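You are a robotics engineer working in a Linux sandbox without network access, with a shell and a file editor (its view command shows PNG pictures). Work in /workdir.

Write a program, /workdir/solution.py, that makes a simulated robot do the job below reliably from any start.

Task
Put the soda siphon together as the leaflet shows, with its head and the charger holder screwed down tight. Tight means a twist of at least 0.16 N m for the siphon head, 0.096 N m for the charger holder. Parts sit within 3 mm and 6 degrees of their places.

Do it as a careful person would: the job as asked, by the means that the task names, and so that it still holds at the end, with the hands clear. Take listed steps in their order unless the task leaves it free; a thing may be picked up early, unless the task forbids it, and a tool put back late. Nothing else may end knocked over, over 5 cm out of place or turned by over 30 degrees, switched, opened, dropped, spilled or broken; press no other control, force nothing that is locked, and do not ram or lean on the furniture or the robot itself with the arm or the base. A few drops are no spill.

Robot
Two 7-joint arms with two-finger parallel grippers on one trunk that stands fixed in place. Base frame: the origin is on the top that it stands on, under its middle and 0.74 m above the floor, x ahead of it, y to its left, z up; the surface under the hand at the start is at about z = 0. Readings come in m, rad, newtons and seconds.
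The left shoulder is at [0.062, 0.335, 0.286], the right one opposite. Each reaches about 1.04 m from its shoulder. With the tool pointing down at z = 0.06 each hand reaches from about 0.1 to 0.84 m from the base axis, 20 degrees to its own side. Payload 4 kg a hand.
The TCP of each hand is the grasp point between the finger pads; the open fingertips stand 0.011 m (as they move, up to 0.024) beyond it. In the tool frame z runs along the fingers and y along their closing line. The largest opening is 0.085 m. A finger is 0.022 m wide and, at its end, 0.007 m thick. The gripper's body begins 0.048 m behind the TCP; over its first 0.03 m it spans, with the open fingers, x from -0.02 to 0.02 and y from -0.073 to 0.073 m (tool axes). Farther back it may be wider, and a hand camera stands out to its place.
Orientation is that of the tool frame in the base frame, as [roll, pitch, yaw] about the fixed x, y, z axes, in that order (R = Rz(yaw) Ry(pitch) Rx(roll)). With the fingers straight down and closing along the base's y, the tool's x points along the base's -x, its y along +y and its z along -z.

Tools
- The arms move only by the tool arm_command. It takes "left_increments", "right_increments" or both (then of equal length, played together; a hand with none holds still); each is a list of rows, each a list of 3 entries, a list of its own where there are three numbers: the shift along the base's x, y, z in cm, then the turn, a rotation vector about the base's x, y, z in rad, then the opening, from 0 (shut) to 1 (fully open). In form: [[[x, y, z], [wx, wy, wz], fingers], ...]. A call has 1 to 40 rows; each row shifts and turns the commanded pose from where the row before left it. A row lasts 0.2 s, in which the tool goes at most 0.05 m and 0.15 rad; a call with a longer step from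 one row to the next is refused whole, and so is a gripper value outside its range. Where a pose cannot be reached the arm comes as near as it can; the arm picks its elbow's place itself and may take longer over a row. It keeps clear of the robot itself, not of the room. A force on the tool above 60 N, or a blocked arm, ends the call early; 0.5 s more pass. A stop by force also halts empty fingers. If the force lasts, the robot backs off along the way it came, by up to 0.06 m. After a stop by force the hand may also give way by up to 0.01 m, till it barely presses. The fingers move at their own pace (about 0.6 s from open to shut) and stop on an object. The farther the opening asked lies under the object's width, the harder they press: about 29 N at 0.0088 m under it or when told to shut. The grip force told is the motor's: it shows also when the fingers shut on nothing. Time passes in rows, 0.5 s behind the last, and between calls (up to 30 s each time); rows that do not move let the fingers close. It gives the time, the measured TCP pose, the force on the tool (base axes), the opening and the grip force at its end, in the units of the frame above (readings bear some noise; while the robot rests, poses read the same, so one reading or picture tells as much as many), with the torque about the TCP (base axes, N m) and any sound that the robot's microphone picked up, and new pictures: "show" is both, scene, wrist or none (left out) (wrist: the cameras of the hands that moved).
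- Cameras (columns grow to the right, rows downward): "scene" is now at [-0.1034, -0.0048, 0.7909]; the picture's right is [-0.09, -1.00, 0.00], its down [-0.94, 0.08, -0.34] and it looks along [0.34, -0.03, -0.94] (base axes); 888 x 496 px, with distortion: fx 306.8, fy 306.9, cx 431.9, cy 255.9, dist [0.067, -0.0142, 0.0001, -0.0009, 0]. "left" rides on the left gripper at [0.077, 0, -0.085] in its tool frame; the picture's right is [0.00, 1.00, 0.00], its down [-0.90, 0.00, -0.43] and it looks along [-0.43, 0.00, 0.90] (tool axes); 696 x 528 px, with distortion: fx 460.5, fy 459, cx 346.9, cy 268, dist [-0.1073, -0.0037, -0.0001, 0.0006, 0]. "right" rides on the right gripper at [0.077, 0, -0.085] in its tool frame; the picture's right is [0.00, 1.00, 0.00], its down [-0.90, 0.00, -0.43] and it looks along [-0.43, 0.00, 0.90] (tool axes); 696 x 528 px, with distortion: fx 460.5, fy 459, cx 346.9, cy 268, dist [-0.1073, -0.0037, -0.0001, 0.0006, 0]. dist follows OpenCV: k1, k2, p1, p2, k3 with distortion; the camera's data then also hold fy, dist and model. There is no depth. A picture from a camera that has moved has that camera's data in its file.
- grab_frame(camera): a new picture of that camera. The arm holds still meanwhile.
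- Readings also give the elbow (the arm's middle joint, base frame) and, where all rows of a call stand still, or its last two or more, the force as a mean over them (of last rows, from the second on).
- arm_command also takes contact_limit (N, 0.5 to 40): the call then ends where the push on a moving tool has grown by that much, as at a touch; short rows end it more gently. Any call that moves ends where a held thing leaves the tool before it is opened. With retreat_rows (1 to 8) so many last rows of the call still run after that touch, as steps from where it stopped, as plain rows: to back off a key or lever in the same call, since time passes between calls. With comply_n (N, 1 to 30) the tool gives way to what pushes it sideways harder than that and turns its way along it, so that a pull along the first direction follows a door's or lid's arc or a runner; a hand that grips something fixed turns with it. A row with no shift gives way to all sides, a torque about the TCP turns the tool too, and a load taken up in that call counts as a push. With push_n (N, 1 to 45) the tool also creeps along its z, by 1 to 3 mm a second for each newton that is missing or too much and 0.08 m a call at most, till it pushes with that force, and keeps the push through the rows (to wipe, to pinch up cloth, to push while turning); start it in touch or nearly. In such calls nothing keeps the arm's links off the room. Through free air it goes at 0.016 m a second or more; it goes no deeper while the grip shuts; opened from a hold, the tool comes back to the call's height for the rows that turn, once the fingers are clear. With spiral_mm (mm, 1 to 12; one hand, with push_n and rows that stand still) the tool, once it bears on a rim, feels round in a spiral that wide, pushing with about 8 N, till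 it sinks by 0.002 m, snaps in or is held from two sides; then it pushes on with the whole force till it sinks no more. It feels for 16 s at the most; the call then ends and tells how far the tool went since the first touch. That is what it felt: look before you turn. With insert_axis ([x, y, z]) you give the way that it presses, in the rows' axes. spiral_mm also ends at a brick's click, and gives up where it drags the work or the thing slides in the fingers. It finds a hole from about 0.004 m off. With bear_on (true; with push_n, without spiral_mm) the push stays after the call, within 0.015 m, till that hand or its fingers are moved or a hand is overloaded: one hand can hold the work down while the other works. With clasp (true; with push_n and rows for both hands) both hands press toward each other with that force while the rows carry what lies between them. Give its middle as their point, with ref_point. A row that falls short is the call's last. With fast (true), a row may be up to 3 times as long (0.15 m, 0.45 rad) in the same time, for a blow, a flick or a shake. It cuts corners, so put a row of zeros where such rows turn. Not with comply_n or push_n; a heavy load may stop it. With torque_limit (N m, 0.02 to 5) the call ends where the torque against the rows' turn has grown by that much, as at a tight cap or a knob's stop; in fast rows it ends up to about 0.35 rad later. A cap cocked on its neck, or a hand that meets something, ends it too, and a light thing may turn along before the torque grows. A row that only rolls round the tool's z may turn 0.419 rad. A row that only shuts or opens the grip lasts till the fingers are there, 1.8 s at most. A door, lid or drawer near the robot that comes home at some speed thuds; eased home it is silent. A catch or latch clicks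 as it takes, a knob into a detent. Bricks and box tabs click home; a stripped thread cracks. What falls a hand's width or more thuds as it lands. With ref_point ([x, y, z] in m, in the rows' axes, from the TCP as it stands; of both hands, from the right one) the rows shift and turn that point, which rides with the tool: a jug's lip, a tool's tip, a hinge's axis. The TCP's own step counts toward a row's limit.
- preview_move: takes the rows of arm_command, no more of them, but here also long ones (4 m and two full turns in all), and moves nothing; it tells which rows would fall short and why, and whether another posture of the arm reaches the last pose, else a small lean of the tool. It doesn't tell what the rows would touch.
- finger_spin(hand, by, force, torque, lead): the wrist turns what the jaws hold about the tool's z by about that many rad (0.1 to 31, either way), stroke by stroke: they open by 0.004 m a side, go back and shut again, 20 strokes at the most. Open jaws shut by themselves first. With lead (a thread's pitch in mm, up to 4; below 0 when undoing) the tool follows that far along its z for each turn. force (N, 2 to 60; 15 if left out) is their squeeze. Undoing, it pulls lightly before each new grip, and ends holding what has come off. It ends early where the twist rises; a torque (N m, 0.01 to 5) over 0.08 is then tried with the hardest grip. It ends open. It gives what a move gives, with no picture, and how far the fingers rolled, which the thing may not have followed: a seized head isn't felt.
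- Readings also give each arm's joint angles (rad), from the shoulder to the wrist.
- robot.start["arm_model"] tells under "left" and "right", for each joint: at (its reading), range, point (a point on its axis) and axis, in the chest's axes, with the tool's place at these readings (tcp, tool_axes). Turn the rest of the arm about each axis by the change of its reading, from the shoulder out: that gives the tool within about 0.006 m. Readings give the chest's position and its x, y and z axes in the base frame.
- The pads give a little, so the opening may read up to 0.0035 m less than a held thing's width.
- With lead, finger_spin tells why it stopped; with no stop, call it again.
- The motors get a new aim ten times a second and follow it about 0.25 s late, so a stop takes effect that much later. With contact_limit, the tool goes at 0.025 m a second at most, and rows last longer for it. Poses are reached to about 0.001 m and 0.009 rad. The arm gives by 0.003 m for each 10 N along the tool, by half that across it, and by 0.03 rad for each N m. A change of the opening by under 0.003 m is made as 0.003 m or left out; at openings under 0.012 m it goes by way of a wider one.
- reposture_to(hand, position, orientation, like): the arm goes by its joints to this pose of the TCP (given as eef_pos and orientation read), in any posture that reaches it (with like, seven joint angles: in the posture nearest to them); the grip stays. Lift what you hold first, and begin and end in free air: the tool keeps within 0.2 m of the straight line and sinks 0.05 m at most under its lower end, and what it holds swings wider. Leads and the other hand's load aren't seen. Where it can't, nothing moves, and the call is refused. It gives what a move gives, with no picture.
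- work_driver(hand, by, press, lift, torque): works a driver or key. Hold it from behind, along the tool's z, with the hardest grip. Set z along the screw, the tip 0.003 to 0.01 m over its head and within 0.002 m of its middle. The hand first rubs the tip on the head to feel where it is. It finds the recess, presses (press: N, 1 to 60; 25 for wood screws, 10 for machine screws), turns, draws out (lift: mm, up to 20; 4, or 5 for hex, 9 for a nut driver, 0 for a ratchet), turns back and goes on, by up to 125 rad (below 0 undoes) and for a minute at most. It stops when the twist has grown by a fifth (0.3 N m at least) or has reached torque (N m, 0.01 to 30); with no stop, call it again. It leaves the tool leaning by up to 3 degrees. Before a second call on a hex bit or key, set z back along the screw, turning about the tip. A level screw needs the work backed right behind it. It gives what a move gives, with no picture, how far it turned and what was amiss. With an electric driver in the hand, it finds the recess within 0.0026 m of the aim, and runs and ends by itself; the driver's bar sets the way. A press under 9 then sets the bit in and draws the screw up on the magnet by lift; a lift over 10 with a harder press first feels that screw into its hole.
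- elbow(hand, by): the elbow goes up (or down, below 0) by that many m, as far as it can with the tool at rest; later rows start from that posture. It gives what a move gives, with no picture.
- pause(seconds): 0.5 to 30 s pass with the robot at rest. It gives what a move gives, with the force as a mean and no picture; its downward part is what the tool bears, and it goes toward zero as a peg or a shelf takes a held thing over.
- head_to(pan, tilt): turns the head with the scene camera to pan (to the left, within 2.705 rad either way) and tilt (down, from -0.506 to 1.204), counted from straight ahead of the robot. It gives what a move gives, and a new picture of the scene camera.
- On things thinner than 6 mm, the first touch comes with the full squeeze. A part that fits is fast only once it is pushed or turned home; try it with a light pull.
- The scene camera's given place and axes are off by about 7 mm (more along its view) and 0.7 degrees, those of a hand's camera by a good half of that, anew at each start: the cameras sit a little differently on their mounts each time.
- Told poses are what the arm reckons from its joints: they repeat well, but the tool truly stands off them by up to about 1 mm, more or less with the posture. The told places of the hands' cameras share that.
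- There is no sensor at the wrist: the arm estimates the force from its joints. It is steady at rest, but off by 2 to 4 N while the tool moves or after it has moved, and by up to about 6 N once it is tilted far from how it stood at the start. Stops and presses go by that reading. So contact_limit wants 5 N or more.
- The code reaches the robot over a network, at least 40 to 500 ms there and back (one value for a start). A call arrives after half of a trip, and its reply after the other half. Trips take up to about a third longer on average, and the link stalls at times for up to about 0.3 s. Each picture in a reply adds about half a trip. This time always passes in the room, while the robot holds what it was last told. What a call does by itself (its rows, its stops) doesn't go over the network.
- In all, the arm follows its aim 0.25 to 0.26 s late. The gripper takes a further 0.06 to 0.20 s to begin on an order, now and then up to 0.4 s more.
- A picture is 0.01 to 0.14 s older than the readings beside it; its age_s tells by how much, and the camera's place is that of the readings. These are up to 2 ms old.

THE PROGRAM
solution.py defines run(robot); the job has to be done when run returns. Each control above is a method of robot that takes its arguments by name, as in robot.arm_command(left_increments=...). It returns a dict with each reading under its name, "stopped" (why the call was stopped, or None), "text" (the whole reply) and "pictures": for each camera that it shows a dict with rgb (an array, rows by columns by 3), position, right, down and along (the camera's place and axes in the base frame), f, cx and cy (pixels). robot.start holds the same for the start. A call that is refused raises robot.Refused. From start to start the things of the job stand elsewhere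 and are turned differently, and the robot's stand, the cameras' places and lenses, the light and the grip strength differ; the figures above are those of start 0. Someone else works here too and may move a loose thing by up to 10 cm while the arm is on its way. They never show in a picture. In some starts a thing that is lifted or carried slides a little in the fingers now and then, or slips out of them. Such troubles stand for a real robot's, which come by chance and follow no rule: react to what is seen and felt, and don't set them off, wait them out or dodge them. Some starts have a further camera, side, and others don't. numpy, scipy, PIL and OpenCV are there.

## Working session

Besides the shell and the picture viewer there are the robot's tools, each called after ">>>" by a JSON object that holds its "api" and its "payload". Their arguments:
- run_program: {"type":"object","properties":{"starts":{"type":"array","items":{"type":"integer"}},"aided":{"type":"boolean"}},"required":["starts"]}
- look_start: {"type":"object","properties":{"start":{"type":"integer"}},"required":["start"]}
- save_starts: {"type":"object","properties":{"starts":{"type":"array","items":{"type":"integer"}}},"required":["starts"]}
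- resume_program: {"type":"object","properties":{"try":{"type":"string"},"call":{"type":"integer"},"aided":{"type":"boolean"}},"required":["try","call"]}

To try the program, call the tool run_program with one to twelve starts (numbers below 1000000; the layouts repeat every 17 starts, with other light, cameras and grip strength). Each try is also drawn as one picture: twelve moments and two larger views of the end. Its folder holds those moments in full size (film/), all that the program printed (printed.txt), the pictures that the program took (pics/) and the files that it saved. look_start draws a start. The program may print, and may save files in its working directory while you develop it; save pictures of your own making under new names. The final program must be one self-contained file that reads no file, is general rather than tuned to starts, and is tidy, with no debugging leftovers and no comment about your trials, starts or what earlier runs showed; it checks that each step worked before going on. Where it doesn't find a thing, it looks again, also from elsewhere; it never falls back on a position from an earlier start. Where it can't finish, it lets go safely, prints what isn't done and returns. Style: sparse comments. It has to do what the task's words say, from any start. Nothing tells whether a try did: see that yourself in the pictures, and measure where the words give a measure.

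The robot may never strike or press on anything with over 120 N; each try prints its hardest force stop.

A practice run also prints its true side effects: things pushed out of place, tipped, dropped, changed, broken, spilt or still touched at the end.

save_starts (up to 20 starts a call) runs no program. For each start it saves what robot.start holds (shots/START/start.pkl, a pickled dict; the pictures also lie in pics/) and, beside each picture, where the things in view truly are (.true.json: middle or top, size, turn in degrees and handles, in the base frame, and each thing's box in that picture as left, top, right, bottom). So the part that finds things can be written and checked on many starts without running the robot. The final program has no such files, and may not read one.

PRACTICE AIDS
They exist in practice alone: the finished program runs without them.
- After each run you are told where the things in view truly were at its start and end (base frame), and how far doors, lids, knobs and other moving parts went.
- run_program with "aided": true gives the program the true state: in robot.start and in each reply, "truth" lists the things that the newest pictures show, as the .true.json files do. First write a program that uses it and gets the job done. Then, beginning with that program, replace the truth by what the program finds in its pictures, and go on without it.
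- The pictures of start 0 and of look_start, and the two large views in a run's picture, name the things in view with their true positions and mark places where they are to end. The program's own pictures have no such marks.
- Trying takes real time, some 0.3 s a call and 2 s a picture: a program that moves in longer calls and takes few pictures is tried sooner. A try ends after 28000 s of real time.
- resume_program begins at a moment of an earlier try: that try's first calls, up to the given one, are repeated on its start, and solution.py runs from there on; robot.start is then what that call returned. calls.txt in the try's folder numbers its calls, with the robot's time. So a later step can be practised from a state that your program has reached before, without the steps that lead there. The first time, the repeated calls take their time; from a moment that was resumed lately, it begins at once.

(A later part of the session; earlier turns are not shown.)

```bash
cd /workdir; cat src/60*.py src/70*.py
```

```text
# ---------------------------------------------------------------- finding things

# Hue from and to, saturation from and to, brightness from and to.
COLOURS = {
    'red': (-25, 12, 0.32, 2, 0.1, 2), 'orange': (10, 29, 0.34, 2, 0.15, 2), 'brass': (30, 80, 0.33, 2, 0.12, 2),
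    'blue': (200, 245, 0.28, 2, 0.15, 2), 'green': (72, 195, 0.06, 0.4, 0.1, 2), 'white': (-99, 399, -1, 0.15, 0.5, 2),
    'steel': (-99, 399, -1, 0.22, 0.15, 2), 'dark': (-99, 399, -1, 0.25, -1, 0.55),
}
BOARD_TINT = np.array([0.86, 1.0, 0.88])
SEARCH_ORDER = (BOTTLE, HEAD, TUBE, SEAL, CHARGER, COLLAR, SLEEVE, HOLDER)


def colour_map(shot, colour):
    if colour not in shot.cache:
        hsv = cv2.cvtColor(shot.rgb * shot.gains / 255, cv2.COLOR_RGB2HSV)
        hsv[..., 0] = (hsv[..., 0] + 60) % 360 - 60
        low, high = np.reshape(COLOURS[colour], (3, 2)).T
        if colour in ('orange', 'blue'):
            pale = np.maximum(hsv[..., 2:] - 0.8, 0)
            low, high = low - pale * [40, 0.3, 0], high + pale * [40, 0, 0]
        inside = np.clip(np.minimum(hsv - low, high - hsv) / [8, 0.1, 0.2] + 0.5, 0, 1).prod(axis=2)
        glare = shot.rgb[..., 1] > 238
        if colour in ('white', 'steel', 'dark'):
            inside *= 1 - 0.8 * colour_map(shot, 'green') * ~glare
        if colour == 'brass':
            inside = np.maximum(inside, 0.5 * glare)
        shot.cache[colour] = inside.astype(np.float32)
    return shot.cache[colour]


def colour_match(shot, kind, pose, others=Shape()):
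    points, normals, colours = kind.skin
    points = pose.map(points)
    seen = (unit(shot.eye.p - points) * (normals @ pose.R.T)).sum(axis=1) > 0.3
    seen[seen] = shot.shows(points[seen], others + kind.shape.at(pose))
    shares = [sample(colour_map(shot, colour), shot.project(points[seen & (colours == colour)])).mean()
              for colour in set(colours) if (seen & (colours == colour)).sum() > max(5, 0.08 * seen.sum())]
    return float(np.mean(shares)) if shares else 0.0


def standing_out(shot):
    """How much each pixel differs from the surface around it."""
    if 'out' not in shot.cache:
        small = cv2.resize(shot.rgb, None, fx=0.25, fy=0.25, interpolation=cv2.INTER_AREA).astype(np.uint8)
        ground = cv2.resize(cv2.medianBlur(small, 31), tuple(shot.size)).astype(np.float32)
        shot.cache['out'] = np.tanh(np.abs(np.log((shot.rgb + 20) / (ground + 20))).max(axis=2) / 0.3)
    return shot.cache['out']


def find_board(shot):
    """The work board's pose from a picture that shows most of it. It is greener than the rest of the room."""
    grid = lattice(EAST, NORTH, 0.9, 0.004) + BOARD_TOP * UP
    side = round(np.sqrt(len(grid)))
    rgb, seen = sample(shot.rgb, shot.project(grid).reshape(side, side, 2)) + 10, shot.shows(grid).reshape(side, side)
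    green = np.log(rgb[..., 1] / rgb[..., 0])
    vote = ((green > np.median(green[seen]) + 0.07) - 0.35) * seen
    score = cv2.blur(vote, tuple(np.round(2 * BOARD.half[[1, 0]] / 0.004).astype(int)))
    return Pose(grid[score.argmax()] * [1, 1, 0], np.eye(3)) if score.max() > 0.15 else None


class Bench:
    """What is known of the work place: the loose parts, those on the bottle (in its frame), and where lost ones were."""

    def __init__(self, board, frame):
        self.board, self.frame, self.leaflet = board, frame, CORNER
        self.loose, self.mounted, self.lost, self.lead = {}, {}, {}, {}

    def pose(self, kind):
        return self.loose[BOTTLE] @ self.mounted[kind] if kind in self.mounted else self.loose[kind]

    def remove(self, kind):
        pose = self.pose(kind)
        (self.mounted if kind in self.mounted else self.loose).pop(kind)
        return pose

    def shape(self, kind):
        return sum((part.shape.at(pose) for part, pose in self.mounted.items() if kind is BOTTLE), kind.shape)

    def floor(self):
        return Shape(TABLE, (BOARD, self.board))

    def surrounds(self):
        return self.frame + (WALLS + self.leaflet).at(self.board)

    def fixtures(self):
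        return self.surrounds() + STANDS.at(self.board)

    def things(self, *without):
        kinds = [*self.loose, *(self.mounted if BOTTLE in self.loose and BOTTLE not in without else ())]
        return sum((kind.shape.at(self.pose(kind)) for kind in kinds if kind not in without), Shape())

    def clutter(self, *without):
        return self.fixtures() + self.things(*without)

    def obstacles(self, *without):
        """The clutter, and all the space in which a lost bottle may be standing."""
        if BOTTLE not in self.lost:
            return self.clutter(*without)
        height = max([BOTTLE.height] + [pose.p[2] + kind.height for kind, pose in self.mounted.items()])
        foot = self.lost[BOTTLE] * [1000, 1000, 0]
        return self.clutter(*without) + Shape(rod(foot, foot + 1000 * (height + BOARD_TOP) * UP, 130))

    def room(self):
        return self.floor() + self.obstacles()

    def off_board(self, points):
        return box_distance(np.abs(self.board.unmap(points)[..., :2]) - BOARD.half[:2])

    def level(self, points):
        return BOARD_TOP * (self.off_board(points) < 0)

    def on_edge(self, kind, pose):
        off = self.off_board(pose.map(kind.hull))
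        return off.min() < 0.003 and off.max() > -0.003

    def fit_rim(self, corners, pose, shots, reaches):
        """Slides and turns a four-cornered thing on the table till its rim lies on edges."""
        rim = Shape(Wire(np.stack([corners, np.roll(corners, 1, axis=0)], axis=1)))
        return fit(rim, pose, np.zeros(3), shots, lambda p: np.r_[p.p[2], p.axis[:2]] / 1e-5, self.frame, reaches, 0.001)

    def fit_board(self, shots, reaches):
        x, y = BOARD.half[:2]
        found = self.fit_rim(np.array([(x, y, 0), (-x, y, 0), (-x, -y, 0), (x, -y, 0)]) + BOARD_TOP * UP, self.board, shots, reaches)
        if found.support > 0.15:
            self.board = found.pose

    def find_leaflet(self, shot):
        """Finds the leaflet by its pale left margin. Till then, the whole corner where it stands is kept clear of."""
        margin, others = np.linspace(*LEAFLET_CORNERS[:2], 40), self.frame + self.things()

        def paleness(pose):
            inner, outer = (sample(shot.rgb, shot.project(pose.map(margin + y * NORTH)))[:, 2] + 10 for y in (-0.005, 0.007))
            seen = shot.shows(pose.map(margin), others)
            return np.clip(np.log(inner / outer) / 0.08, -1, 1)[seen].sum() / max(seen.sum(), 25)
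        rough = max((self.board @ ORIGIN.shifted([0.18, y, 0]) for y in np.arange(-0.45, -0.22, 0.003)), key=paleness)
        found = self.fit_rim(LEAFLET_CORNERS, rough, [shot], (12, 8, 5, 3, 2, 1.2))
        if found.support > 0.5 and paleness(found.pose) > 0.7:
            self.leaflet = LEAFLET.at(self.board.inv() @ found.pose)

    def white_balance(self, shots):
        points = self.board.map(lattice(0.14 * EAST, 0.38 * NORTH, 1, 0.05) + BOARD_TOP * UP)
        seen = [(shot, points[shot.shows(points, self.frame)]) for shot in shots]
        rgb = np.vstack([BOARD_TINT] + [sample(shot.rgb, shot.project(part)) for shot, part in seen if len(part)])
        return np.clip(BOARD_TINT / np.median(rgb / np.maximum(rgb[:, 1:2], 1), axis=0), 0.8, 1.25).astype(np.float32)

    def settled(self, kind, pose):
        """The pose that a part sinks to where it lies across the board's edge."""
        for _ in range(3):
            middle, points = pose.map(kind.body.middle), pose.map(kind.hull)
            arm = points - middle
            best = linprog([1, 0, 0], np.c_[-np.ones(len(arm)), -arm[:, 1], arm[:, 0]], points[:, 2] - self.level(points),
                           bounds=[(None, None), (-0.15, 0.15), (-0.15, 0.15)]).x
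            pose = nudged(pose, middle, np.r_[0, 0, best, 0])
        return pose

    def resting(self, kind, pose):
        """A prior for the fit: the part touches the table or the board and is inclined as it is now."""
        floor, rise, edge = self.floor(), pose.axis[2], self.on_edge(kind, pose)
        if pose.map(kind.hull)[:, 2].min() > 0.03:
            return near(pose, kind.body.middle, 0.003, 0.1)

        def prior(p):
            points = p.map(kind.hull)
            touch = floor.distance(points[points[:, 2] < 0.03 + points[:, 2].min()], 1.0).min() / 0.0008
            if abs(rise) < 0.7:
                return np.r_[touch, (p.axis[2] - rise) / (0.25 if edge else 0.05)]
            return np.r_[touch, p.axis[:2] / (0.25 if edge else 0.03 if kind is TUBE else 0.006)]
        return prior

    def refit(self, kind, pose, shots, reaches=(6, 4, 3, 2, 1.2, 1.2)):
        others = self.clutter(kind)
        found = fit(self.shape(kind), pose, kind.body.middle, shots, self.resting(kind, pose), others, reaches, 0.0006)
        found.colour = max(colour_match(shot, kind, found.pose, others) for shot in shots)
        sunk, back = -self.floor().distance(found.pose.map(kind.hull)).min(), unit(shots[0].eye.p - found.pose.p)
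        found.pose = found.pose.shifted(np.clip(sunk, 0, 0.004) * back / max(back[2], 0.5))
        return found

    def lookalikes(self, kind, pose):
        """A rough pose, and the ways of lying that look like it."""
        middle, starts = pose.map(kind.body.middle), [pose]
        if kind in (HOLDER, SLEEVE, CHARGER) and abs(pose.axis[2]) < 0.7:
            starts.append(self.settled(kind, pose.turned(turn(np.pi * UP), middle)))
        if kind is HEAD:
            starts += [pose.turned(turn(roll * pose.axis), middle) for roll in (-0.35, 0.35, np.pi - 0.7, np.pi, np.pi + 0.7)]
        if self.on_edge(kind, pose):
            starts += [self.settled(kind, start) for start in starts[:2]]
        if kind.ring:
            starts += [Pose(middle - kind.body.middle, np.eye(3)).turned(turn(0.3 * heading(a)), middle) for a in np.arange(4) * np.pi / 2]
        return starts

    def resolve(self, kind, poses, shots, lead=0.0):
        """Fits a loose part from rough poses. `lead` is how much better they have fitted so far than the part end for end."""
        fits = [self.refit(kind, start, shots) for pose in poses for start in self.lookalikes(kind, pose)]
        axes = np.array([found.pose.axis for found in fits])
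        askew = np.minimum(np.abs(axes[:, 2] - kind.lying[0][2, 2]), 0.15) * (not self.on_edge(kind, poses[0]))
        merits = [found.merit for found in fits] + lead * (axes @ poses[0].axis > 0) - askew
        best = fits[merits.argmax()]
        rivals = merits[axes @ best.pose.axis < 0]
        best.lead = min(merits.max() - rivals.max(), 0.12) if len(rivals) else 0.0
        return best

    def track(self, kind, shot, earlier=()):
        """Follows a loose part from its last known pose. Returns how far it has moved, or None if it isn't there."""
        pose = self.loose[kind]
        middle = pose.map(kind.body.middle)
        slides = lattice(EAST, NORTH, 0.008, max(2 * shot.pixel_size(middle), 0.0005))
        slid = slide_search([shot], self.shape(kind), pose, kind.body.middle, slides, self.clutter(kind))[1]
        found = self.resolve(kind, [pose, slid], [shot], self.lead[kind])
        if not self.credible(kind, found, 0.3, faint=True):
            return None
        self.lead[kind] = found.lead
        moved = np.linalg.norm(found.pose.map(kind.body.middle) - middle)
        if earlier and moved < 0.005:
            both = self.refit(kind, found.pose, [shot, *earlier], (3, 2, 1.2, 1.2))
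            found = both if both.support > found.support - 0.08 else found
        self.loose[kind] = found.pose
        return moved

    def locate(self, shots, cover=Shape()):
        """Fits the bottle with all that is on it to close pictures, and shifts the second to agree with the first."""
        before, shape, others, top = self.loose[BOTTLE], self.shape(BOTTLE), self.clutter(BOTTLE) + cover, BOTTLE.height * UP
        expected = before.map(top) * [1, 1, 0] + top + self.level(before.p) * UP

        def standing(pose):
            return np.r_[(pose.map(top) - expected) / [0.004, 0.004, 0.0005], pose.axis[:2] / 0.004]
        slid = slide_search(shots[:1], shape, before, top, lattice(EAST, NORTH, 0.007, 0.0005), others, blur=1.2)[1]
        found = max((fit(shape, start, top, shots[:1], standing, others) for start in (before, slid)), key=lambda found: found.support)
        if len(shots) > 1:
            start = found.pose if found.support > 0.3 else before
            register(shots[1], shape.at(start), start.map(top), others)
            found = fit(shape, start, top, shots, standing, others, (3, 2, 1.2, 1.2), np.array([1e-6, 0.002]))
            shots[1].centre = shots[1].centre + (found.slip[1] if found.seen else 0)
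        if found.support > 0.3:
            self.loose[BOTTLE] = found.pose
        return found.support > 0.3

    def inspect(self, kind, shots, starts=None, play=0.001, tilt=0.02, cover=Shape()):
        """Fits a part that is on the bottle, from the likeliest of some poses in the bottle's frame."""
        others, top = self.clutter(kind) + cover, kind.height * UP
        starts = [self.loose[BOTTLE] @ start for start in starts or [self.mounted[kind]]]
        if len(starts) > 5:
            starts.sort(key=lambda start: -slide_search(shots, kind.shape, start, top, np.zeros((1, 3)), others, 4, 2.5)[0])
        fits = [fit(kind.shape, start, top, shots, near(start, top, [play, play, 0.003], [tilt, tilt, 0.2]), others, play=1e-5)
                for start in starts[:5]]
        return max(fits, key=lambda found: found.support)

    def find_spout(self, shot):
        """Notes which way the head on the bottle is turned, from the edges of its spout and lever."""
        pose = self.pose(HEAD)
        prongs, others = Shape(*HEAD.shape.pieces[1:]), self.clutter(HEAD) + Shape(HEAD.body).at(pose)

        def score(spin):
            _, uv, normals, _ = shot.outline(prongs.at(pose.rolled(spin)), pose.p, others, 3)
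            return len(uv) * edge_match(shot, uv[None], normals, 1.2)[0] if len(uv) > 3 else 0.0
        self.mounted[HEAD] = self.mounted[HEAD].rolled(max(np.arange(72) * np.pi / 36, key=score))

    def presence(self, kind, found, shots):
        """How sure it is that a part on the bottle is there: its edges and colour show, and the edges behind it don't."""
        part, behind, showing = kind.shape.at(found.pose), self.things(kind), [np.zeros(1)]
        for shot in shots:
            points, uv, normals, _ = shot.outline(behind, found.pose.map(kind.height * UP), pixels=3)
            hidden = part.hides(shot.eye.p, points)
            if hidden.any():
                offset, strength = shot.edges(uv[hidden], normals[hidden], 1.5)
                showing.append(strength * np.exp(-0.35 * offset ** 2))
        colour = max(colour_match(shot, kind, found.pose, behind) for shot in shots)
        return found.support + 0.3 * colour - np.concatenate(showing).mean()

    def seeds(self, shot, kind):
        """Pixels where the part's colour stands out over the open table."""
        width, height = shot.size
        uv = np.dstack(np.meshgrid(np.arange(4, width, 8), np.arange(4, height, 8))).astype(float)
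        points = shot.on_level(uv.reshape(-1, 2), 0.1 if kind in (BOTTLE, TUBE) else 0.02)
        free = (points[:, 0] > -0.15) & (np.abs(points[:, 1]) < 0.85) & shot.shows(points, self.clutter(kind), border=0)
        mask = cv2.resize(free.reshape(uv.shape[:2]).astype(np.float32), (width, height))
        pixels = np.clip(0.6 * kind.radius * shot.focal[0] / shot.eye.p[2], 2, 30)
        heat = cv2.GaussianBlur(colour_map(shot, kind.colour) * standing_out(shot) * mask, (0, 0), pixels)
        found = []
        while len(found) < 5 and heat.max() > 0.05:
            found.append(np.unravel_index(heat.argmax(), heat.shape)[::-1])
            cv2.circle(heat, tuple(map(int, found[-1])), int(3.5 * pixels), 0, -1)
        return np.array(found, float)

    def guesses(self, shot, kind, seed):
        """Resting poses near a seed, each slid over the table to where its outline fits best."""
        others = self.clutter(kind)
        marked = kind.skin[0][kind.skin[2] == kind.colour].mean(axis=0)
        leaning = [turn(0.17 * heading(a)) for a in np.arange(4) * np.pi / 2 if kind is BOTTLE]
        for R in kind.rests + leaning:
            pose = Pose([0, 0, -(kind.hull @ R.T)[:, 2].min()], R)
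            spot = shot.on_level(seed, pose.map(marked)[2] + BOARD_TOP / 2)[0]
            pose = pose.shifted((spot - pose.map(marked)) * [1, 1, 0])
            middle = pose.map(kind.body.middle)
            slides = lattice(EAST, NORTH, 0.016 + 0.45 * kind.body.bound, max(2.5 * shot.pixel_size(middle), 0.001))
            slides[:, 2] = self.level(middle + slides) - self.level(middle)
            yield slide_search([shot], self.shape(kind), pose.shifted(self.level(middle) * UP), kind.body.middle, slides, others)

    def candidates(self, kind, shot):
        for seed in self.seeds(shot, kind):
            ranked = sorted(self.guesses(shot, kind, seed), key=lambda guess: -guess[0])
            tried = [self.refit(kind, pose, [shot]) for score, pose in ranked[:4] if score > 0.1]
            best = max(tried, key=lambda found: found.merit, default=None)
            if best and best.support > 0.3 and best.colour > (0.1 if best.support > 0.55 else 0.3):
                yield best.pose

    def credible(self, kind, found, seen, faint):
        room = self.surrounds() + self.things(kind) + (Shape() if kind in (TUBE, CHARGER) else STANDS.at(self.board))
        clear = room.distance(found.pose.map(kind.hull)).min() > -0.005
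        alike = found.support > 0.48 and found.colour > (0.15 if found.support > 0.64 else 0.4)
        shadowed = faint and kind.colour == 'dark' and found.support > 0.3 and found.colour > 0.8
        return clear and (alike or shadowed) and found.seen > seen * (0.7 if kind is TUBE else 1)

    def spot(self, kinds, shots, seen=0.7, faint=False):
        """Searches pictures for parts, and notes those that all the pictures bear out."""
        for kind in sorted(kinds, key=SEARCH_ORDER.index):
            best, tried = None, []
            for pose in (pose for shot in shots for pose in self.candidates(kind, shot)):
                if any(np.linalg.norm(pose.p - place) < 0.002 for place in tried):
                    continue
                tried.append(pose.p)
                found = self.resolve(kind, [pose], shots)
                if self.credible(kind, found, seen, faint) and (best is None or found.merit > best.merit):
                    best = found
                    if best.merit > 0.88:
                        break
            if best:
                self.loose[kind], self.lead[kind] = best.pose, best.lead
                self.lost.pop(kind, None)


# ---------------------------------------------------------------- grasps

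PAD_HALF = 0.011


class Grasp:
    """The tool's pose on a part: leaning from its axis toward one side, with the fingertips `beyond` past that axis."""

    def __init__(self, kind, side, lean, beyond, spare, band=None):
        self.kind, self.side, self.lean, self.spare, self.proper = kind, side, lean, spare, band is None
        low, high = self.band = kind.band if band is None else band
        self.width = kind.width_at((low + high) / 2)
        out = heading(side) * np.sign(lean or 1)
        along, across = -np.cos(lean) * UP - np.sin(lean) * heading(side), np.cos(lean) * heading(side) - np.sin(lean) * UP
        inset = 0.0015 + PAD_HALF * abs(np.sin(lean))
        tip = (low + inset if abs(lean) < 1.6 else high - inset) * UP - beyond * out
        self.tool = Pose(tip - fingertip(self.width) * along, frame_about(along, across))
        line = self.tool.unmap(np.linspace(low, high, 25)[:, None] * UP)
        self.contact = (high - low) * np.mean((np.abs(line[:, 0]) < PAD_HALF - 0.001) & (line[:, 2] < fingertip(self.width) - 0.001))

    @property
    def opening(self):
        return min(SPAN, self.width + self.spare)

    @property
    def placeable(self):
        """Whether the grasp will do for fitting the part. A tube taken by its shaft goes by way of the other hand."""
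        if self.kind is TUBE:
            return abs(self.lean) < 0.65 if self.proper else 0.06 < self.band[1] < 0.13 and abs(np.cos(self.lean)) < 0.3
        return -0.5 < self.lean < 1.1

    def way(self, pose):
        """The tool's poses on the way in: overhead, near, and on the part."""
        on = pose @ self.tool
        near = on.along(-0.05)
        return [near.shifted(0.07 * UP), near, on]


class Pinch(Grasp):
    """A grasp from end to end, with the middle of the pads `aside` of the axis."""

    def __init__(self, kind, side, beyond, aside, spare, flip):
        super().__init__(kind, side, flip * np.pi / 2, beyond, spare, (0, kind.height))
        self.width, self.contact = kind.height, 0.005 + beyond - abs(aside) / 2
        across = heading(side + np.pi / 2)
        tool = Pose(kind.body.middle + aside * across, frame_about(-heading(side), flip * across))
        self.tool = tool.along(beyond - fingertip(self.width))


def grasps(kind, pose, leans=(0, 12, 25, 35, 45, 60, 75, 90, 110, 135, 155, 180), band=None):
    """Grasps that come from above, with the fingers closing about level."""
    upward = np.arctan2(*pose.R[2, 1::-1]) if abs(pose.axis[2]) < 0.99 else 0.0
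    for side in upward + np.radians(np.arange(0, 360, 15)):
        for lean in np.radians(sorted({*leans, *(-a for a in leans if a < 180)})):
            along = pose.R @ (np.cos(lean) * UP + np.sin(lean) * heading(side))
            if along[2] > 0.5 and abs(pose.R[2] @ heading(side + np.pi / 2)) < 0.55:
                for beyond in {0.0, *(round(b * abs(np.sin(lean)), 4) for b in (0.005, 0.011))}:
                    yield from (Grasp(kind, side, lean, beyond, spare, band) for spare in (0.02, 0.009))


def makeshift_grasps(kind, pose):
    """Grasps anywhere on a part, good only for getting it out of where it is."""
    for low in np.arange(0.006, kind.band[0] - 0.016, 0.02):
        yield from grasps(kind, pose, (45, 60, 75, 90, 105, 120, 135), (low, low + 0.018))
    if kind.height < SPAN - 0.005 and abs(pose.axis[2]) < 0.4:
        upward = np.arctan2(*pose.R[2, 1::-1])
        ways = product(upward + np.radians(np.arange(-45, 46, 15)), (0.002, 0.005, 0.011), (0, -0.006, 0.006), (0.02, 0.009), (-1, 1))
        yield from (Pinch(kind, *way) for way in ways)


def top_grasps(kind):
    return [Grasp(kind, side, 0, 0, 0.02) for side in np.arange(12) * np.pi / 6]


def body_grasps(leans, heights):
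    return [Grasp(BOTTLE, side, lean, 0.008, 0.025, (z - 0.0125, z + 0.0125))
            for side in np.radians(np.arange(0, 360, 15)) for lean in np.radians(leans) for z in heights]


def clearance(shape, tools, balls):
    points = np.array([tool.map(balls[:, :3]) for tool in tools])
    return shape.distance(points, 0.08) - balls[:, 3]


def ranked_grasps(bench, kind, options, pose, true=None):
    """Those of the grasps that the hand has room for, with their costs, the best first."""
    options = [grasp for grasp in options if grasp.contact > 0.0035]
    floor, clutter, own = bench.floor(), bench.obstacles(kind), bench.shape(kind).at(true or pose)
    ranked = {}
    for width, spare in {(grasp.width, grasp.spare) for grasp in options}:
        group = [grasp for grasp in options if (grasp.width, grasp.spare) == (width, spare)]
        ways = [grasp.way(pose) for grasp in group]
        shut, wide = hand_balls(width + 0.003), hand_balls(group[0].opening)
        slack = np.where(wide[:, 3] > 0, 0.004, 0.0)
        passing = [[way[2].toward(way[1], share) for way in ways] for share in (0, 0.3, 0.6, 1)]
        passing += [[way[1].toward(way[0], share) for way in ways] for share in (0.5, 1)]
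        ground = np.minimum(clearance(floor, passing[0], shut) - slack, clearance(floor, passing[0], wide) - slack).min(axis=1)
        around = np.min([(clearance(clutter, tools, wide) - slack).min(axis=1) for tools in passing], axis=0)
        itself = np.min([clearance(own, passing[0], shut).min(axis=1)] + [clearance(own, tools, wide).min(axis=1) for tools in passing], axis=0)
        for grasp, way, under, beside, on in zip(group, ways, ground, around, itself):
            if under > 0.0005 and beside > 0.002 and on > 0.0005:
                cost = (1.2 * abs(grasp.lean) + 5 * (not grasp.placeable) + 1.2 * abs(way[2].R[2, 1]) + 60 * max(0.014 - beside, 0)
                        + 0.3 * (spare < 0.015) + max(1 - grasp.contact / min(0.018, 0.7 * np.ptp(kind.band)), 0)
                        + 3 * max(0.72 + way[2].axis[2], 0))
                if cost < ranked.get(key := (grasp.side, grasp.lean, grasp.band[0]), (np.inf,))[0]:
                    ranked[key] = cost, grasp
    return sorted(ranked.values(), key=lambda entry: entry[0])
```

```bash
cd /workdir; cat src/80*.py
```

```text
# ---------------------------------------------------------------- looking and handling

Held = namedtuple('Held', 'kind grasp pose')


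class Worker:
    """Looks at parts, picks them up and puts them down."""

    def __init__(self, robot):
        self.body = Body(robot)
        self.bench = None
        self.mount = {hand: MOUNT for hand in HANDS}
        self.gains = {}
        self.held = {}
        self.stood = {}
        self.failed = []

    def picture(self, camera):
        return self.body.robot.grab_frame(camera=camera)['pictures'][camera]

    def shot(self, camera):
        body, picture = self.body, self.picture(camera)
        eye, screen, tool = told_eye(picture), Shape(), None
        if camera in HANDS:
            tool = eye @ MOUNT.inv()
            eye = tool @ self.mount[camera]
        for hand in HANDS:
            screen += body.screen(hand) + finger_screen(body.opening(hand)).at(tool if hand == camera else body.pose(hand))
        shot = Shot(picture, eye, screen, tool)
        shot.gains = self.gains.get(camera, shot.gains)
        return shot

    def park(self, hand):
        """Parks an arm; if its way is barred, the other one goes first."""
        body, room = self.body, self.bench.room()
        try:
            body.travel(hand, body.parked(hand), room)
        except Blocked:
            for arm in (OTHER[hand], hand):
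                body.travel(arm, body.parked(arm), room)

    def move(self, hand, goal, **options):
        stopped = self.body.line(hand, goal, **options)
        if stopped:
            raise Setback(f'the {hand} hand stopped: {stopped}')

    def penalty(self, hand, tool):
        return sum(1.5 for other, pose in self.failed
                   if hand == other and np.linalg.norm(rotvec(tool.R @ pose.R.T)) < 0.5 and np.linalg.norm(tool.p - pose.p) < 0.06)

    def go(self, plan, alone=True):
        """Travels to where a plan begins. A pose that can't be reached is avoided from then on."""
        try:
            if alone:
                self.park(OTHER[plan.hand])
            self.body.travel(plan.hand, plan.posture, self.bench.room())
        except Setback:
            self.failed.append((plan.hand, plan.way[0]))
            raise

    def free_hands(self):
        return [hand for hand in HANDS if hand not in self.held]

    def hand_with(self, kind):
        return next((hand for hand, held in self.held.items() if held.kind is kind), None)

    def viewpoints(self, point, distance, slants, hands, room, blind, dislike):
        """Plans that bring a hand's camera to look at a point."""
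        plans = []
        for slant in slants:
            for bearing in np.arange(12) * np.pi / 6 if slant else [0]:
                back = np.cos(slant) * UP + np.sin(slant) * heading(bearing)
                if blind.hides(point + distance * back, (point + 0.15 * distance * back)[None])[0]:
                    continue
                eyes = [Pose(point + distance * back, frame_about(-back, heading(bearing + roll)) @ turn([-0.1, 0, 0]))
                        for roll in np.arange(8) * np.pi / 4]
                tools = [eye @ MOUNT.inv() for eye in eyes]
                for tool, gap in zip(tools, clearance(room, tools, hand_balls(SPAN)).min(axis=1)):
                    cost = 2 * abs(slant - slants[0]) + 1.5 * (1 + tool.axis[2]) + dislike(back)
                    plans += [Plan(cost + self.penalty(hand, tool), hand, [tool]) for hand in hands if gap > 0.03]
        return plans

    def view(self, point, hands, slants=(0, 0.3, 0.6), distance=0.4, dislike=lambda back: 0):
        """Brings one of the hands to look at a point, and returns that hand."""
        room = self.bench.room()
        plan = self.body.choose(self.viewpoints(point, distance, slants, hands, room, self.bench.fixtures(), dislike), room)
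        if plan is None:
            raise Setback('no place to look from')
        self.go(plan)
        self.open_wide(plan.hand)
        return plan.hand

    def open_wide(self, hand):
        if self.body.asked[hand] < SPAN:
            self.body.grip(hand, SPAN)

    def calibrate(self, hand):
        pictures, openings = [], []
        for opening in (0.0, 0.04, SPAN):
            openings.append(self.body.grip(hand, opening))
            pictures.append(self.picture(hand))
        mount, support = calibrate(pictures, openings)
        if support > 0.55:
            self.mount[hand] = mount
        return support > 0.55

    def survey(self):
        """Finds the board, calibrates the hands' cameras over it, and looks the table over."""
        for pan in (None, 0.0, 0.4, -0.4):
            if pan is not None:
                self.body.call('head_to', pan=pan, tilt=1.2)
            shot = self.shot('scene')
            board = find_board(shot)
            if board:
                break
        else:
            raise Setback('the work board is not in sight')
        self.bench = bench = Bench(board, self.body.frame)
        bench.fit_board([shot], (8, 5, 3, 2))
        shots = {hand: [] for hand in HANDS}
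        for hand, side in (('left', 1), ('right', -1)):
            for x, y in ((0.0, 0.1), (-0.02, 0.33), (-0.18, 0.3), (-0.18, 0.08)):
                self.view(bench.board.map([x, side * y, 0]), [hand])
                if self.mount[hand] is not MOUNT or self.calibrate(hand):
                    shots[hand].append(self.shot(hand))
            if not shots[hand]:
                raise Setback(f'the {hand} camera does not show the fingers')
        bench.fit_board(shots['left'] + shots['right'], (20, 12, 8, 5, 3, 2, 1.2))
        for hand in HANDS:
            self.gains[hand] = bench.white_balance(shots[hand])
            for shot in shots[hand]:
                shot.gains = self.gains[hand]
        bench.spot(KINDS, shots['left'] + shots['right'])

    def missing(self):
        known = (*self.bench.loose, *self.bench.mounted, *(held.kind for held in self.held.values()))
        return [kind for kind in KINDS if kind not in known]

    def look_at_leaflet(self):
        with suppress(Setback):
            hand = self.view(self.bench.board.map([0.17, -0.125, 0.12]), self.free_hands(), (0.7, 0.5), dislike=lambda back: 8 * back[0])
            self.bench.find_leaflet(self.shot(hand))

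    def find(self, kind):
        """Looks for a missing part from more and more places, beginning where it was last."""
        bench, last = self.bench, self.bench.lost.get(kind)
        places = [bench.board.map([x, y, 0]) for y in np.arange(-0.5, 0.51, 0.2) for x in (0.15, -0.05, -0.25)]
        if last is not None:
            places = [last * [1, 1, 0]] + sorted(places, key=lambda place: np.linalg.norm(place - last))
        for slants, seen, faint in (((0, 0.3, 0.6), 0.7, False), ((0.6, 0.3), 0.45, False), ((0.3, 0, 0.6), 0.7, True)):
            for i, place in enumerate(places):
                if kind not in self.missing():
                    return
                if i == 1 and bench.leaflet is CORNER:
                    self.look_at_leaflet()
                with suppress(Setback):
                    bench.spot(self.missing(), [self.shot(self.view(place, self.free_hands(), slants))], seen, faint)
        if kind in self.missing():
            raise Lost(f'the {kind.name} is not to be found')

    def doubt(self, kind):
        """Has a loose part searched for afresh."""
        if kind in self.bench.loose:
            self.bench.lost[kind] = self.bench.remove(kind).p

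    def forget(self, kind, shot):
        self.bench.lost[kind] = self.bench.remove(kind).p
        self.bench.spot([kind], [shot])
        raise Setback(f'the {kind.name} is not where it was')

    def look_at(self, kind, hand, earlier):
        """A new look at a part on the table or on the bottle."""
        bench, shot = self.bench, self.shot(hand)
        if kind in bench.mounted or kind is BOTTLE and bench.mounted:
            if not bench.locate([shot]):
                self.forget(BOTTLE, shot)
        elif bench.track(kind, shot, earlier) is None:
            self.forget(kind, shot)
        earlier.append(shot)

    def grasp_plans(self, kind, options, hands):
        pose = self.bench.pose(kind)
        return [Plan(cost + self.penalty(hand, grasp.way(pose)[0]), hand, grasp.way(pose), grasp)
                for cost, grasp in ranked_grasps(self.bench, kind, options, pose) for hand in hands]

    def reach(self, kind, plan, alone=True):
        """Brings an open hand to a part, looking at it on the way."""
        bench, hand, grasp, shots = self.bench, plan.hand, plan.grasp, []
        pose = plan.way[-1] @ grasp.tool.inv()
        self.go(plan, alone)
        try:
            for near_by in (False, True):
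                self.look_at(kind, hand, shots)
                now = bench.pose(kind)
                if np.linalg.norm(now.map(kind.body.middle) - pose.map(kind.body.middle)) > 0.012 or angle_between(now.axis, pose.axis) > 0.35:
                    raise Setback(f'the {kind.name} has moved')
                if not ranked_grasps(bench, kind, [grasp], now.spun_like(pose), now):
                    raise Setback(f'no room at the {kind.name}')
                _, outside, on = grasp.way(now.spun_like(pose))
                self.move(hand, on.along(-0.025) if near_by else outside, opening=grasp.opening, step=0.025)
            self.move(hand, on, step=0.004, contact_limit=8)
        except Setback:
            self.failed.append((hand, plan.way[0]))
            self.back_out(plan)
            raise

    def back_out(self, plan):
        body, hand = self.body, plan.hand
        if body.asked[hand] < plan.grasp.opening:
            body.grip(hand, plan.grasp.opening)
        depth = (body.aim[hand].p - plan.way[1].p) @ plan.way[1].axis
        if depth > 0.005:
            body.line(hand, body.aim[hand].along(-depth), step=0.015)

    def squeeze(self, plan):
        grasp = plan.grasp
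        width = self.body.grip(plan.hand, grasp.width - (0.005 if grasp.kind is SEAL else 0.009))
        if not self.gripping(plan.hand) or abs(width - grasp.width + 0.0015) > 0.004:
            self.failed.append((plan.hand, plan.way[0]))
            self.back_out(plan)
            raise Setback(f'the fingers missed the {grasp.kind.name}')

    def gripping(self, hand):
        return self.body.reading[hand + '_finger_force'] > 1 and self.body.opening(hand) > self.body.asked[hand] + 0.0005

    def plan_pick(self, kind):
        """The best plan to take a part: by a proper grasp or, failing that, by one that can at least shift it."""
        bench, pose = self.bench, self.bench.pose(kind)

        def best(options):
            return self.body.choose(self.grasp_plans(kind, options, self.free_hands()), bench.room())
        options = body_grasps((45, 60, 75, 90), (0.07, 0.105)) if kind is BOTTLE else []
        if kind is not BOTTLE or set(bench.mounted) <= {COLLAR}:
            options += grasps(kind, pose)
        if kind is TUBE and pose.axis[2] < 0.8:
            options += makeshift_grasps(kind, pose)
        plan = best(options)
        if plan is None and bench.leaflet is CORNER and CORNER.at(bench.board).distance(pose.map(kind.hull)).min() < 0.14:
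            self.look_at_leaflet()
            plan = best(options)
        if plan is None and kind is not BOTTLE and kind in bench.loose:
            plan = best(makeshift_grasps(kind, pose))
        return plan

    def make_room(self, kind):
        """Moves the nearest neighbour that can be taken away from a part."""
        bench = self.bench
        hull, others = bench.pose(kind).map(kind.hull), bench.loose.keys() - {kind, TUBE, CHARGER}
        gaps = {other: bench.shape(other).at(bench.pose(other)).distance(hull).min() for other in others}
        for other in sorted(gaps, key=gaps.get):
            if kind in bench.loose and gaps[other] < 0.06 and (plan := self.plan_pick(other)):
                return self.put_down(self.take(other, plan))

    def pick(self, kind):
        plan = self.plan_pick(kind)
        if plan is None:
            self.make_room(kind)
            self.doubt(kind)
            raise Setback(f'the {kind.name} is out of reach')
        return self.take(kind, plan)

    def take(self, kind, plan):
        """Grips a part, where it lies or in the other hand, and lifts it just clear. Returns the hand."""
        bench, body, giver = self.bench, self.body, self.hand_with(kind)
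        self.reach(kind, plan, alone=not giver)
        hand, on = plan.hand, body.aim[plan.hand]
        try:
            self.squeeze(plan)
        except Setback:
            self.doubt(kind)
            raise
        pose = bench.remove(kind)
        if kind not in (BOTTLE, HEAD):
            pose = (on @ plan.grasp.tool.inv()).rolled(plan.grasp.side)
        if STANDS.at(bench.board).distance(pose.map(kind.hull)).min() < -0.003:
            self.stood[kind] = pose
        self.hold(hand, Held(kind, plan.grasp, on.inv() @ pose))
        if giver:
            self.let_go(giver)
        lift, around = 0.015 * UP, STANDS.at(bench.board) + bench.things()
        if pose.axis[2] > 0.9 and around.distance(pose.map(kind.hull)).min() < 0.001:
            free = (rise for rise in np.arange(0.02, 0.2, 0.01) if around.distance(pose.along(rise).map(kind.hull)).min() > 0.008)
            lift = next(free, 0.02) * pose.axis
        self.move(hand, on.shifted(lift), step=0.012)
        self.check_hold(hand, self.holding_shot(hand))
        return hand

    def plan_offer(self, giver):
        """Plans where to hold a part upright so that the other hand gets at it from above."""
        body, room, (kind, _, held) = self.body, self.bench.room(), self.held[giver]
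        balls, plans = body.balls(giver), []
        for x, y, z, spin in product((0.28, 0.36, 0.44), (-0.15, 0, 0.15), (0.06, 0.13), np.arange(12) * np.pi / 6):
            tool = Pose([x, y, z], turn(spin * UP)) @ held.inv()
            way = [tool, tool.along(-0.05)]
            if clearance(room, way, balls).min() > 0.03:
                plans.append(Plan(5 * z + self.penalty(giver, tool), giver, way))
        while offer := body.choose(plans, room):
            ways = (grasp.way(offer.way[0] @ held) for grasp in top_grasps(kind))
            if any(body.follow(OTHER[giver], way, room, other=offer.posture, margin=0.022)[0] is not None for way in ways):
                return offer
            plans = [plan for plan in plans if plan.way is not offer.way]
        raise Setback(f'no place to hand the {kind.name} over')

    def hand_over(self, giver):
        """Has the other hand take a part over. Returns that hand."""
        bench, body, kind, offer = self.bench, self.body, self.held[giver].kind, self.plan_offer(giver)
        self.failed.append((giver, offer.way[0]))
        self.swing_load(offer)
        self.check_hold(giver, self.holding_shot(giver))
        bench.loose[kind] = body.pose(giver) @ self.held[giver].pose
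        try:
            plan = body.choose(self.grasp_plans(kind, top_grasps(kind), [OTHER[giver]]), bench.room(), alone=False)
            if plan is None:
                raise Setback(f'the other hand does not get at the {kind.name}')
            return self.take(kind, plan)
        finally:
            bench.loose.pop(kind, None)

    def hold(self, hand, held):
        self.held[hand] = held
        self.body.load[hand] = held.pose.map(held.kind.hull[::max(1, len(held.kind.hull) // 80)])

    def let_go(self, hand):
        """Opens the fingers and draws the hand back. Returns where the part was."""
        body, held = self.body, self.held.pop(hand)
        pose = body.pose(hand) @ held.pose
        body.load[hand] = np.empty((0, 3))
        body.grip(hand, held.grasp.width + min(held.grasp.spare, 0.014))
        body.line(hand, body.aim[hand].along(-0.05), step=0.015)
        return pose

    def check_hold(self, hand, *shots):
        """Measures how the part sits in the fingers, from that hand's picture and any from the side."""
        (kind, grasp, before), tool = self.held[hand], shots[0].tool
        shots, others = [shot.within(tool) for shot in shots], self.bench.things().at(tool.inv())
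        shape, middle, grip = self.bench.shape(kind), kind.body.middle, before.unmap(np.zeros(3))[2] * UP
        if kind is SEAL:
            shape = Shape(Squashed(kind.body, min(1, (self.body.opening(hand) + 0.001) / grasp.width)))

        def prior(pose):
            return np.r_[(pose.map(grip) - before.map(grip) * [1, 0, 1]) / [0.002, 0.0003, 0.002],
                         (pose.axis[1] - round(before.axis[1])) / 0.02, rotvec(pose.R @ before.R.T) / 0.1]
        start = before.shifted(-before.map(grip)[1] * NORTH)
        best = fit(shape, start, middle, shots, prior, others, play=1e-5)
        if best.support < 0.66:
            slides, step = lattice(EAST, UP, 0.015, 0.0007), min(0.04, 0.002 / kind.height)
            tries = [slide_search(shots, shape, start.turned(turn(a * NORTH), np.zeros(3)), middle, slides, others)
                     for a in np.arange(-0.8, 0.81, step)]
            for _, pose in sorted(tries, key=lambda entry: -entry[0])[:4]:
                found = fit(shape, pose, middle, shots, prior, others, play=1e-5)
                best = found if found.support * min(1, found.seen / max(best.seen, 0.1)) > best.support + 0.05 else best
        if best.support > 0.35:
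            self.hold(hand, Held(kind, grasp, best.pose))

    def holding_shot(self, hand):
        shot = self.shot(hand)
        if not self.gripping(hand):
            raise Setback(f'the {self.held[hand].kind.name} has left the fingers')
        return shot

    def resting_places(self, hand, dislike):
        """The tool's poses that set a held part down on a free place on the board, with their costs, the best first."""
        body, (kind, grasp, held), obstacles = self.body, self.held[hand], self.bench.obstacles()
        start, balls = body.aim[hand], body.balls(hand)
        spots = self.bench.board.map(lattice(0.11 * EAST, 0.33 * NORTH, 1, 0.14) + BOARD_TOP * UP)
        crowding = np.maximum(0.13 - obstacles.distance(spots + 0.02 * UP) + kind.body.bound / 2, 0)
        stances = [(0.0, np.eye(3))] if kind not in (TUBE, CHARGER) else []
        if kind is HEAD:
            stances += [(1.0, R) for R in kind.lying]
        elif kind is not BOTTLE and not kind.ring:
            stances += [(1.0, kind.lying[0] @ turn(roll * UP)) for roll in (np.pi / 2, -np.pi / 2)]
        places = []
        for (extra, R), yaw in product(stances, np.arange(12) * np.pi / 6):
            part = Pose([0, 0, -(kind.hull @ R.T)[:, 2].min()], turn(yaw * UP) @ R)
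            tool = part.shifted(-part.map(kind.body.middle) * [1, 1, 0]) @ held.inv()
            short = max(0.0003 - clearance(Shape(TABLE), [tool], hand_balls(grasp.width)).min(), 0)
            if tool.axis[2] < 0.1 and short < 0.004:
                costs = 25 * crowding + dislike(spots + 0.2 * part.axis) + 2 * np.linalg.norm(spots + tool.p - start.p, axis=1)
                costs += extra + 0.4 * np.linalg.norm(rotvec(tool.R @ start.R.T)) + 600 * short
                ends = [(costs[i], tool.shifted(spots[i] + short * UP)) for i in np.argsort(costs)[:25]]
                places += [(cost + self.penalty(hand, end), end) for cost, end in ends
                           if clearance(obstacles, [end], balls).min() > 0.012 and len(body.arm[hand].postures(end))]
        return sorted(places, key=lambda place: place[0])

    def handy(self, kind, pose):
        """Whether a part at this pose could be taken in a grasp that it can be fitted by."""
        options = [grasp for grasp in grasps(kind, pose, (12, 45, 60)) if grasp.placeable]
        plans = [Plan(cost, hand, grasp.way(pose)) for cost, grasp in ranked_grasps(self.bench, kind, options, pose)[:3] for hand in HANDS]
        return self.body.choose(plans, self.bench.room()) is not None

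    def handiest(self, hand, places):
        """The first few of the places, with a higher cost for those where the part couldn't be taken up well again."""
        (kind, _, held), rated, good = self.held[hand], [], 0
        for cost, end in places[:150]:
            handy = self.handy(kind, end @ held)
            rated.append((cost + 10 * (not handy), end))
            if (good := good + handy) == 20:
                break
        return rated

    def carry(self, hand, places):
        """Takes the held part to over one of the places, low and in straight lines if it can. Returns the tool's pose there."""
        bench, body, start = self.bench, self.body, self.body.aim[hand]
        room, obstacles, balls = bench.room(), bench.obstacles(), body.balls(hand)
        ways = [(cost + 10 * lift, lift, end) for cost, end in places for lift in (0.015, 0.06, 0.12, 0.2)]
        swung = [Plan(cost + 4, hand, [end.shifted(lift * UP), end, end.along(-0.05)]) for cost, lift, end in ways
                 if lift > 0.1 and clearance(obstacles, [end.shifted(lift * UP)], balls).min() > 0.012]
        plan = body.choose(swung, room) if self.held[hand].kind is not BOTTLE else None
        for _, lift, end in sorted((way for way in ways if plan is None or way[0] < plan.cost), key=lambda way: way[0]):
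            high, over = start.shifted((lift - 0.015) * UP), end.shifted(lift * UP)
            across = [high.toward(over, share) for share in np.linspace(0, 1, 13)]
            gaps = clearance(obstacles, across, balls).min(axis=1)
            if (gaps[2:] > 0.012).all() and gaps[1] > min(gaps[0], 0.012) - 0.001 and clearance(bench.floor(), across[1:], balls).min() > 0.003:
                if body.follow(hand, [*across, end, end.along(-0.05)], room, start=body.joints(hand))[0] is not None:
                    self.move(hand, high, step=0.015)
                    self.move(hand, over, step=0.015)
                    return end
        if plan is None:
            raise Setback(f'no place to put the {self.held[hand].kind.name} down')
        self.swing_load(plan)
        return plan.way[1]

    def swing_load(self, plan):
        aim, obstacles, balls = self.body.aim[plan.hand], self.bench.obstacles(), self.body.balls(plan.hand)

        def leeway(end):
            return min(clearance(obstacles, [aim.toward(end, share) for share in (0.3, 0.6, 1)], balls).min(), 0.005)
        if (aim @ self.held[plan.hand].pose).p[2] < 0.08:
            self.move(plan.hand, max(aim.along(-0.04).shifted(0.06 * UP), aim.shifted(0.09 * UP), key=leeway), step=0.02)
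        self.go(plan)

    def carry_to_stand(self, hand):
        """Takes the held part to over the stand that it came from. Returns the tool's pose for it in there."""
        kind, _, held = self.held[hand]
        ends = [self.stood[kind] @ Pose(np.zeros(3), turn(spin * UP)) @ held.inv() for spin in np.arange(8) * np.pi / 4]
        plan = self.body.choose([Plan(0, hand, [end.shifted(0.085 * UP), end]) for end in ends], self.bench.room())
        if plan is None:
            raise Setback(f'no way to the stand of the {kind.name}')
        self.swing_load(plan)
        return plan.way[1]

    def put_down(self, hand, dislike=lambda wrists: 12 * np.abs(wrists[:, 0] - 0.37)):
        """Puts the held part where it is handy: `dislike` rates where the wrist would be that takes it again."""
        body, (kind, _, held) = self.body, self.held[hand]
        if kind in self.stood and -held.axis[2] > 0.85:
            part = self.carry_to_stand(hand) @ held
        else:
            places = self.resting_places(hand, dislike)
            part = self.carry(hand, places if kind in (BOTTLE, TUBE) else self.handiest(hand, places)) @ held
        self.check_hold(hand, self.holding_shot(hand))
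        end = part @ self.held[hand].pose.inv()
        self.move(hand, end.shifted((body.aim[hand].p - end.p) * UP))
        self.move(hand, end.shifted(0.008 * UP), step=0.005, contact_limit=8)
        body.line(hand, end.shifted(-0.001 * UP), step=0.0015, contact_limit=6)
        self.let_go(hand)
        self.bench.loose[kind] = part
        self.failed.append((hand, end))
        body.line(hand, body.aim[hand].shifted(0.06 * UP))
        self.look_at(kind, hand, [])
```

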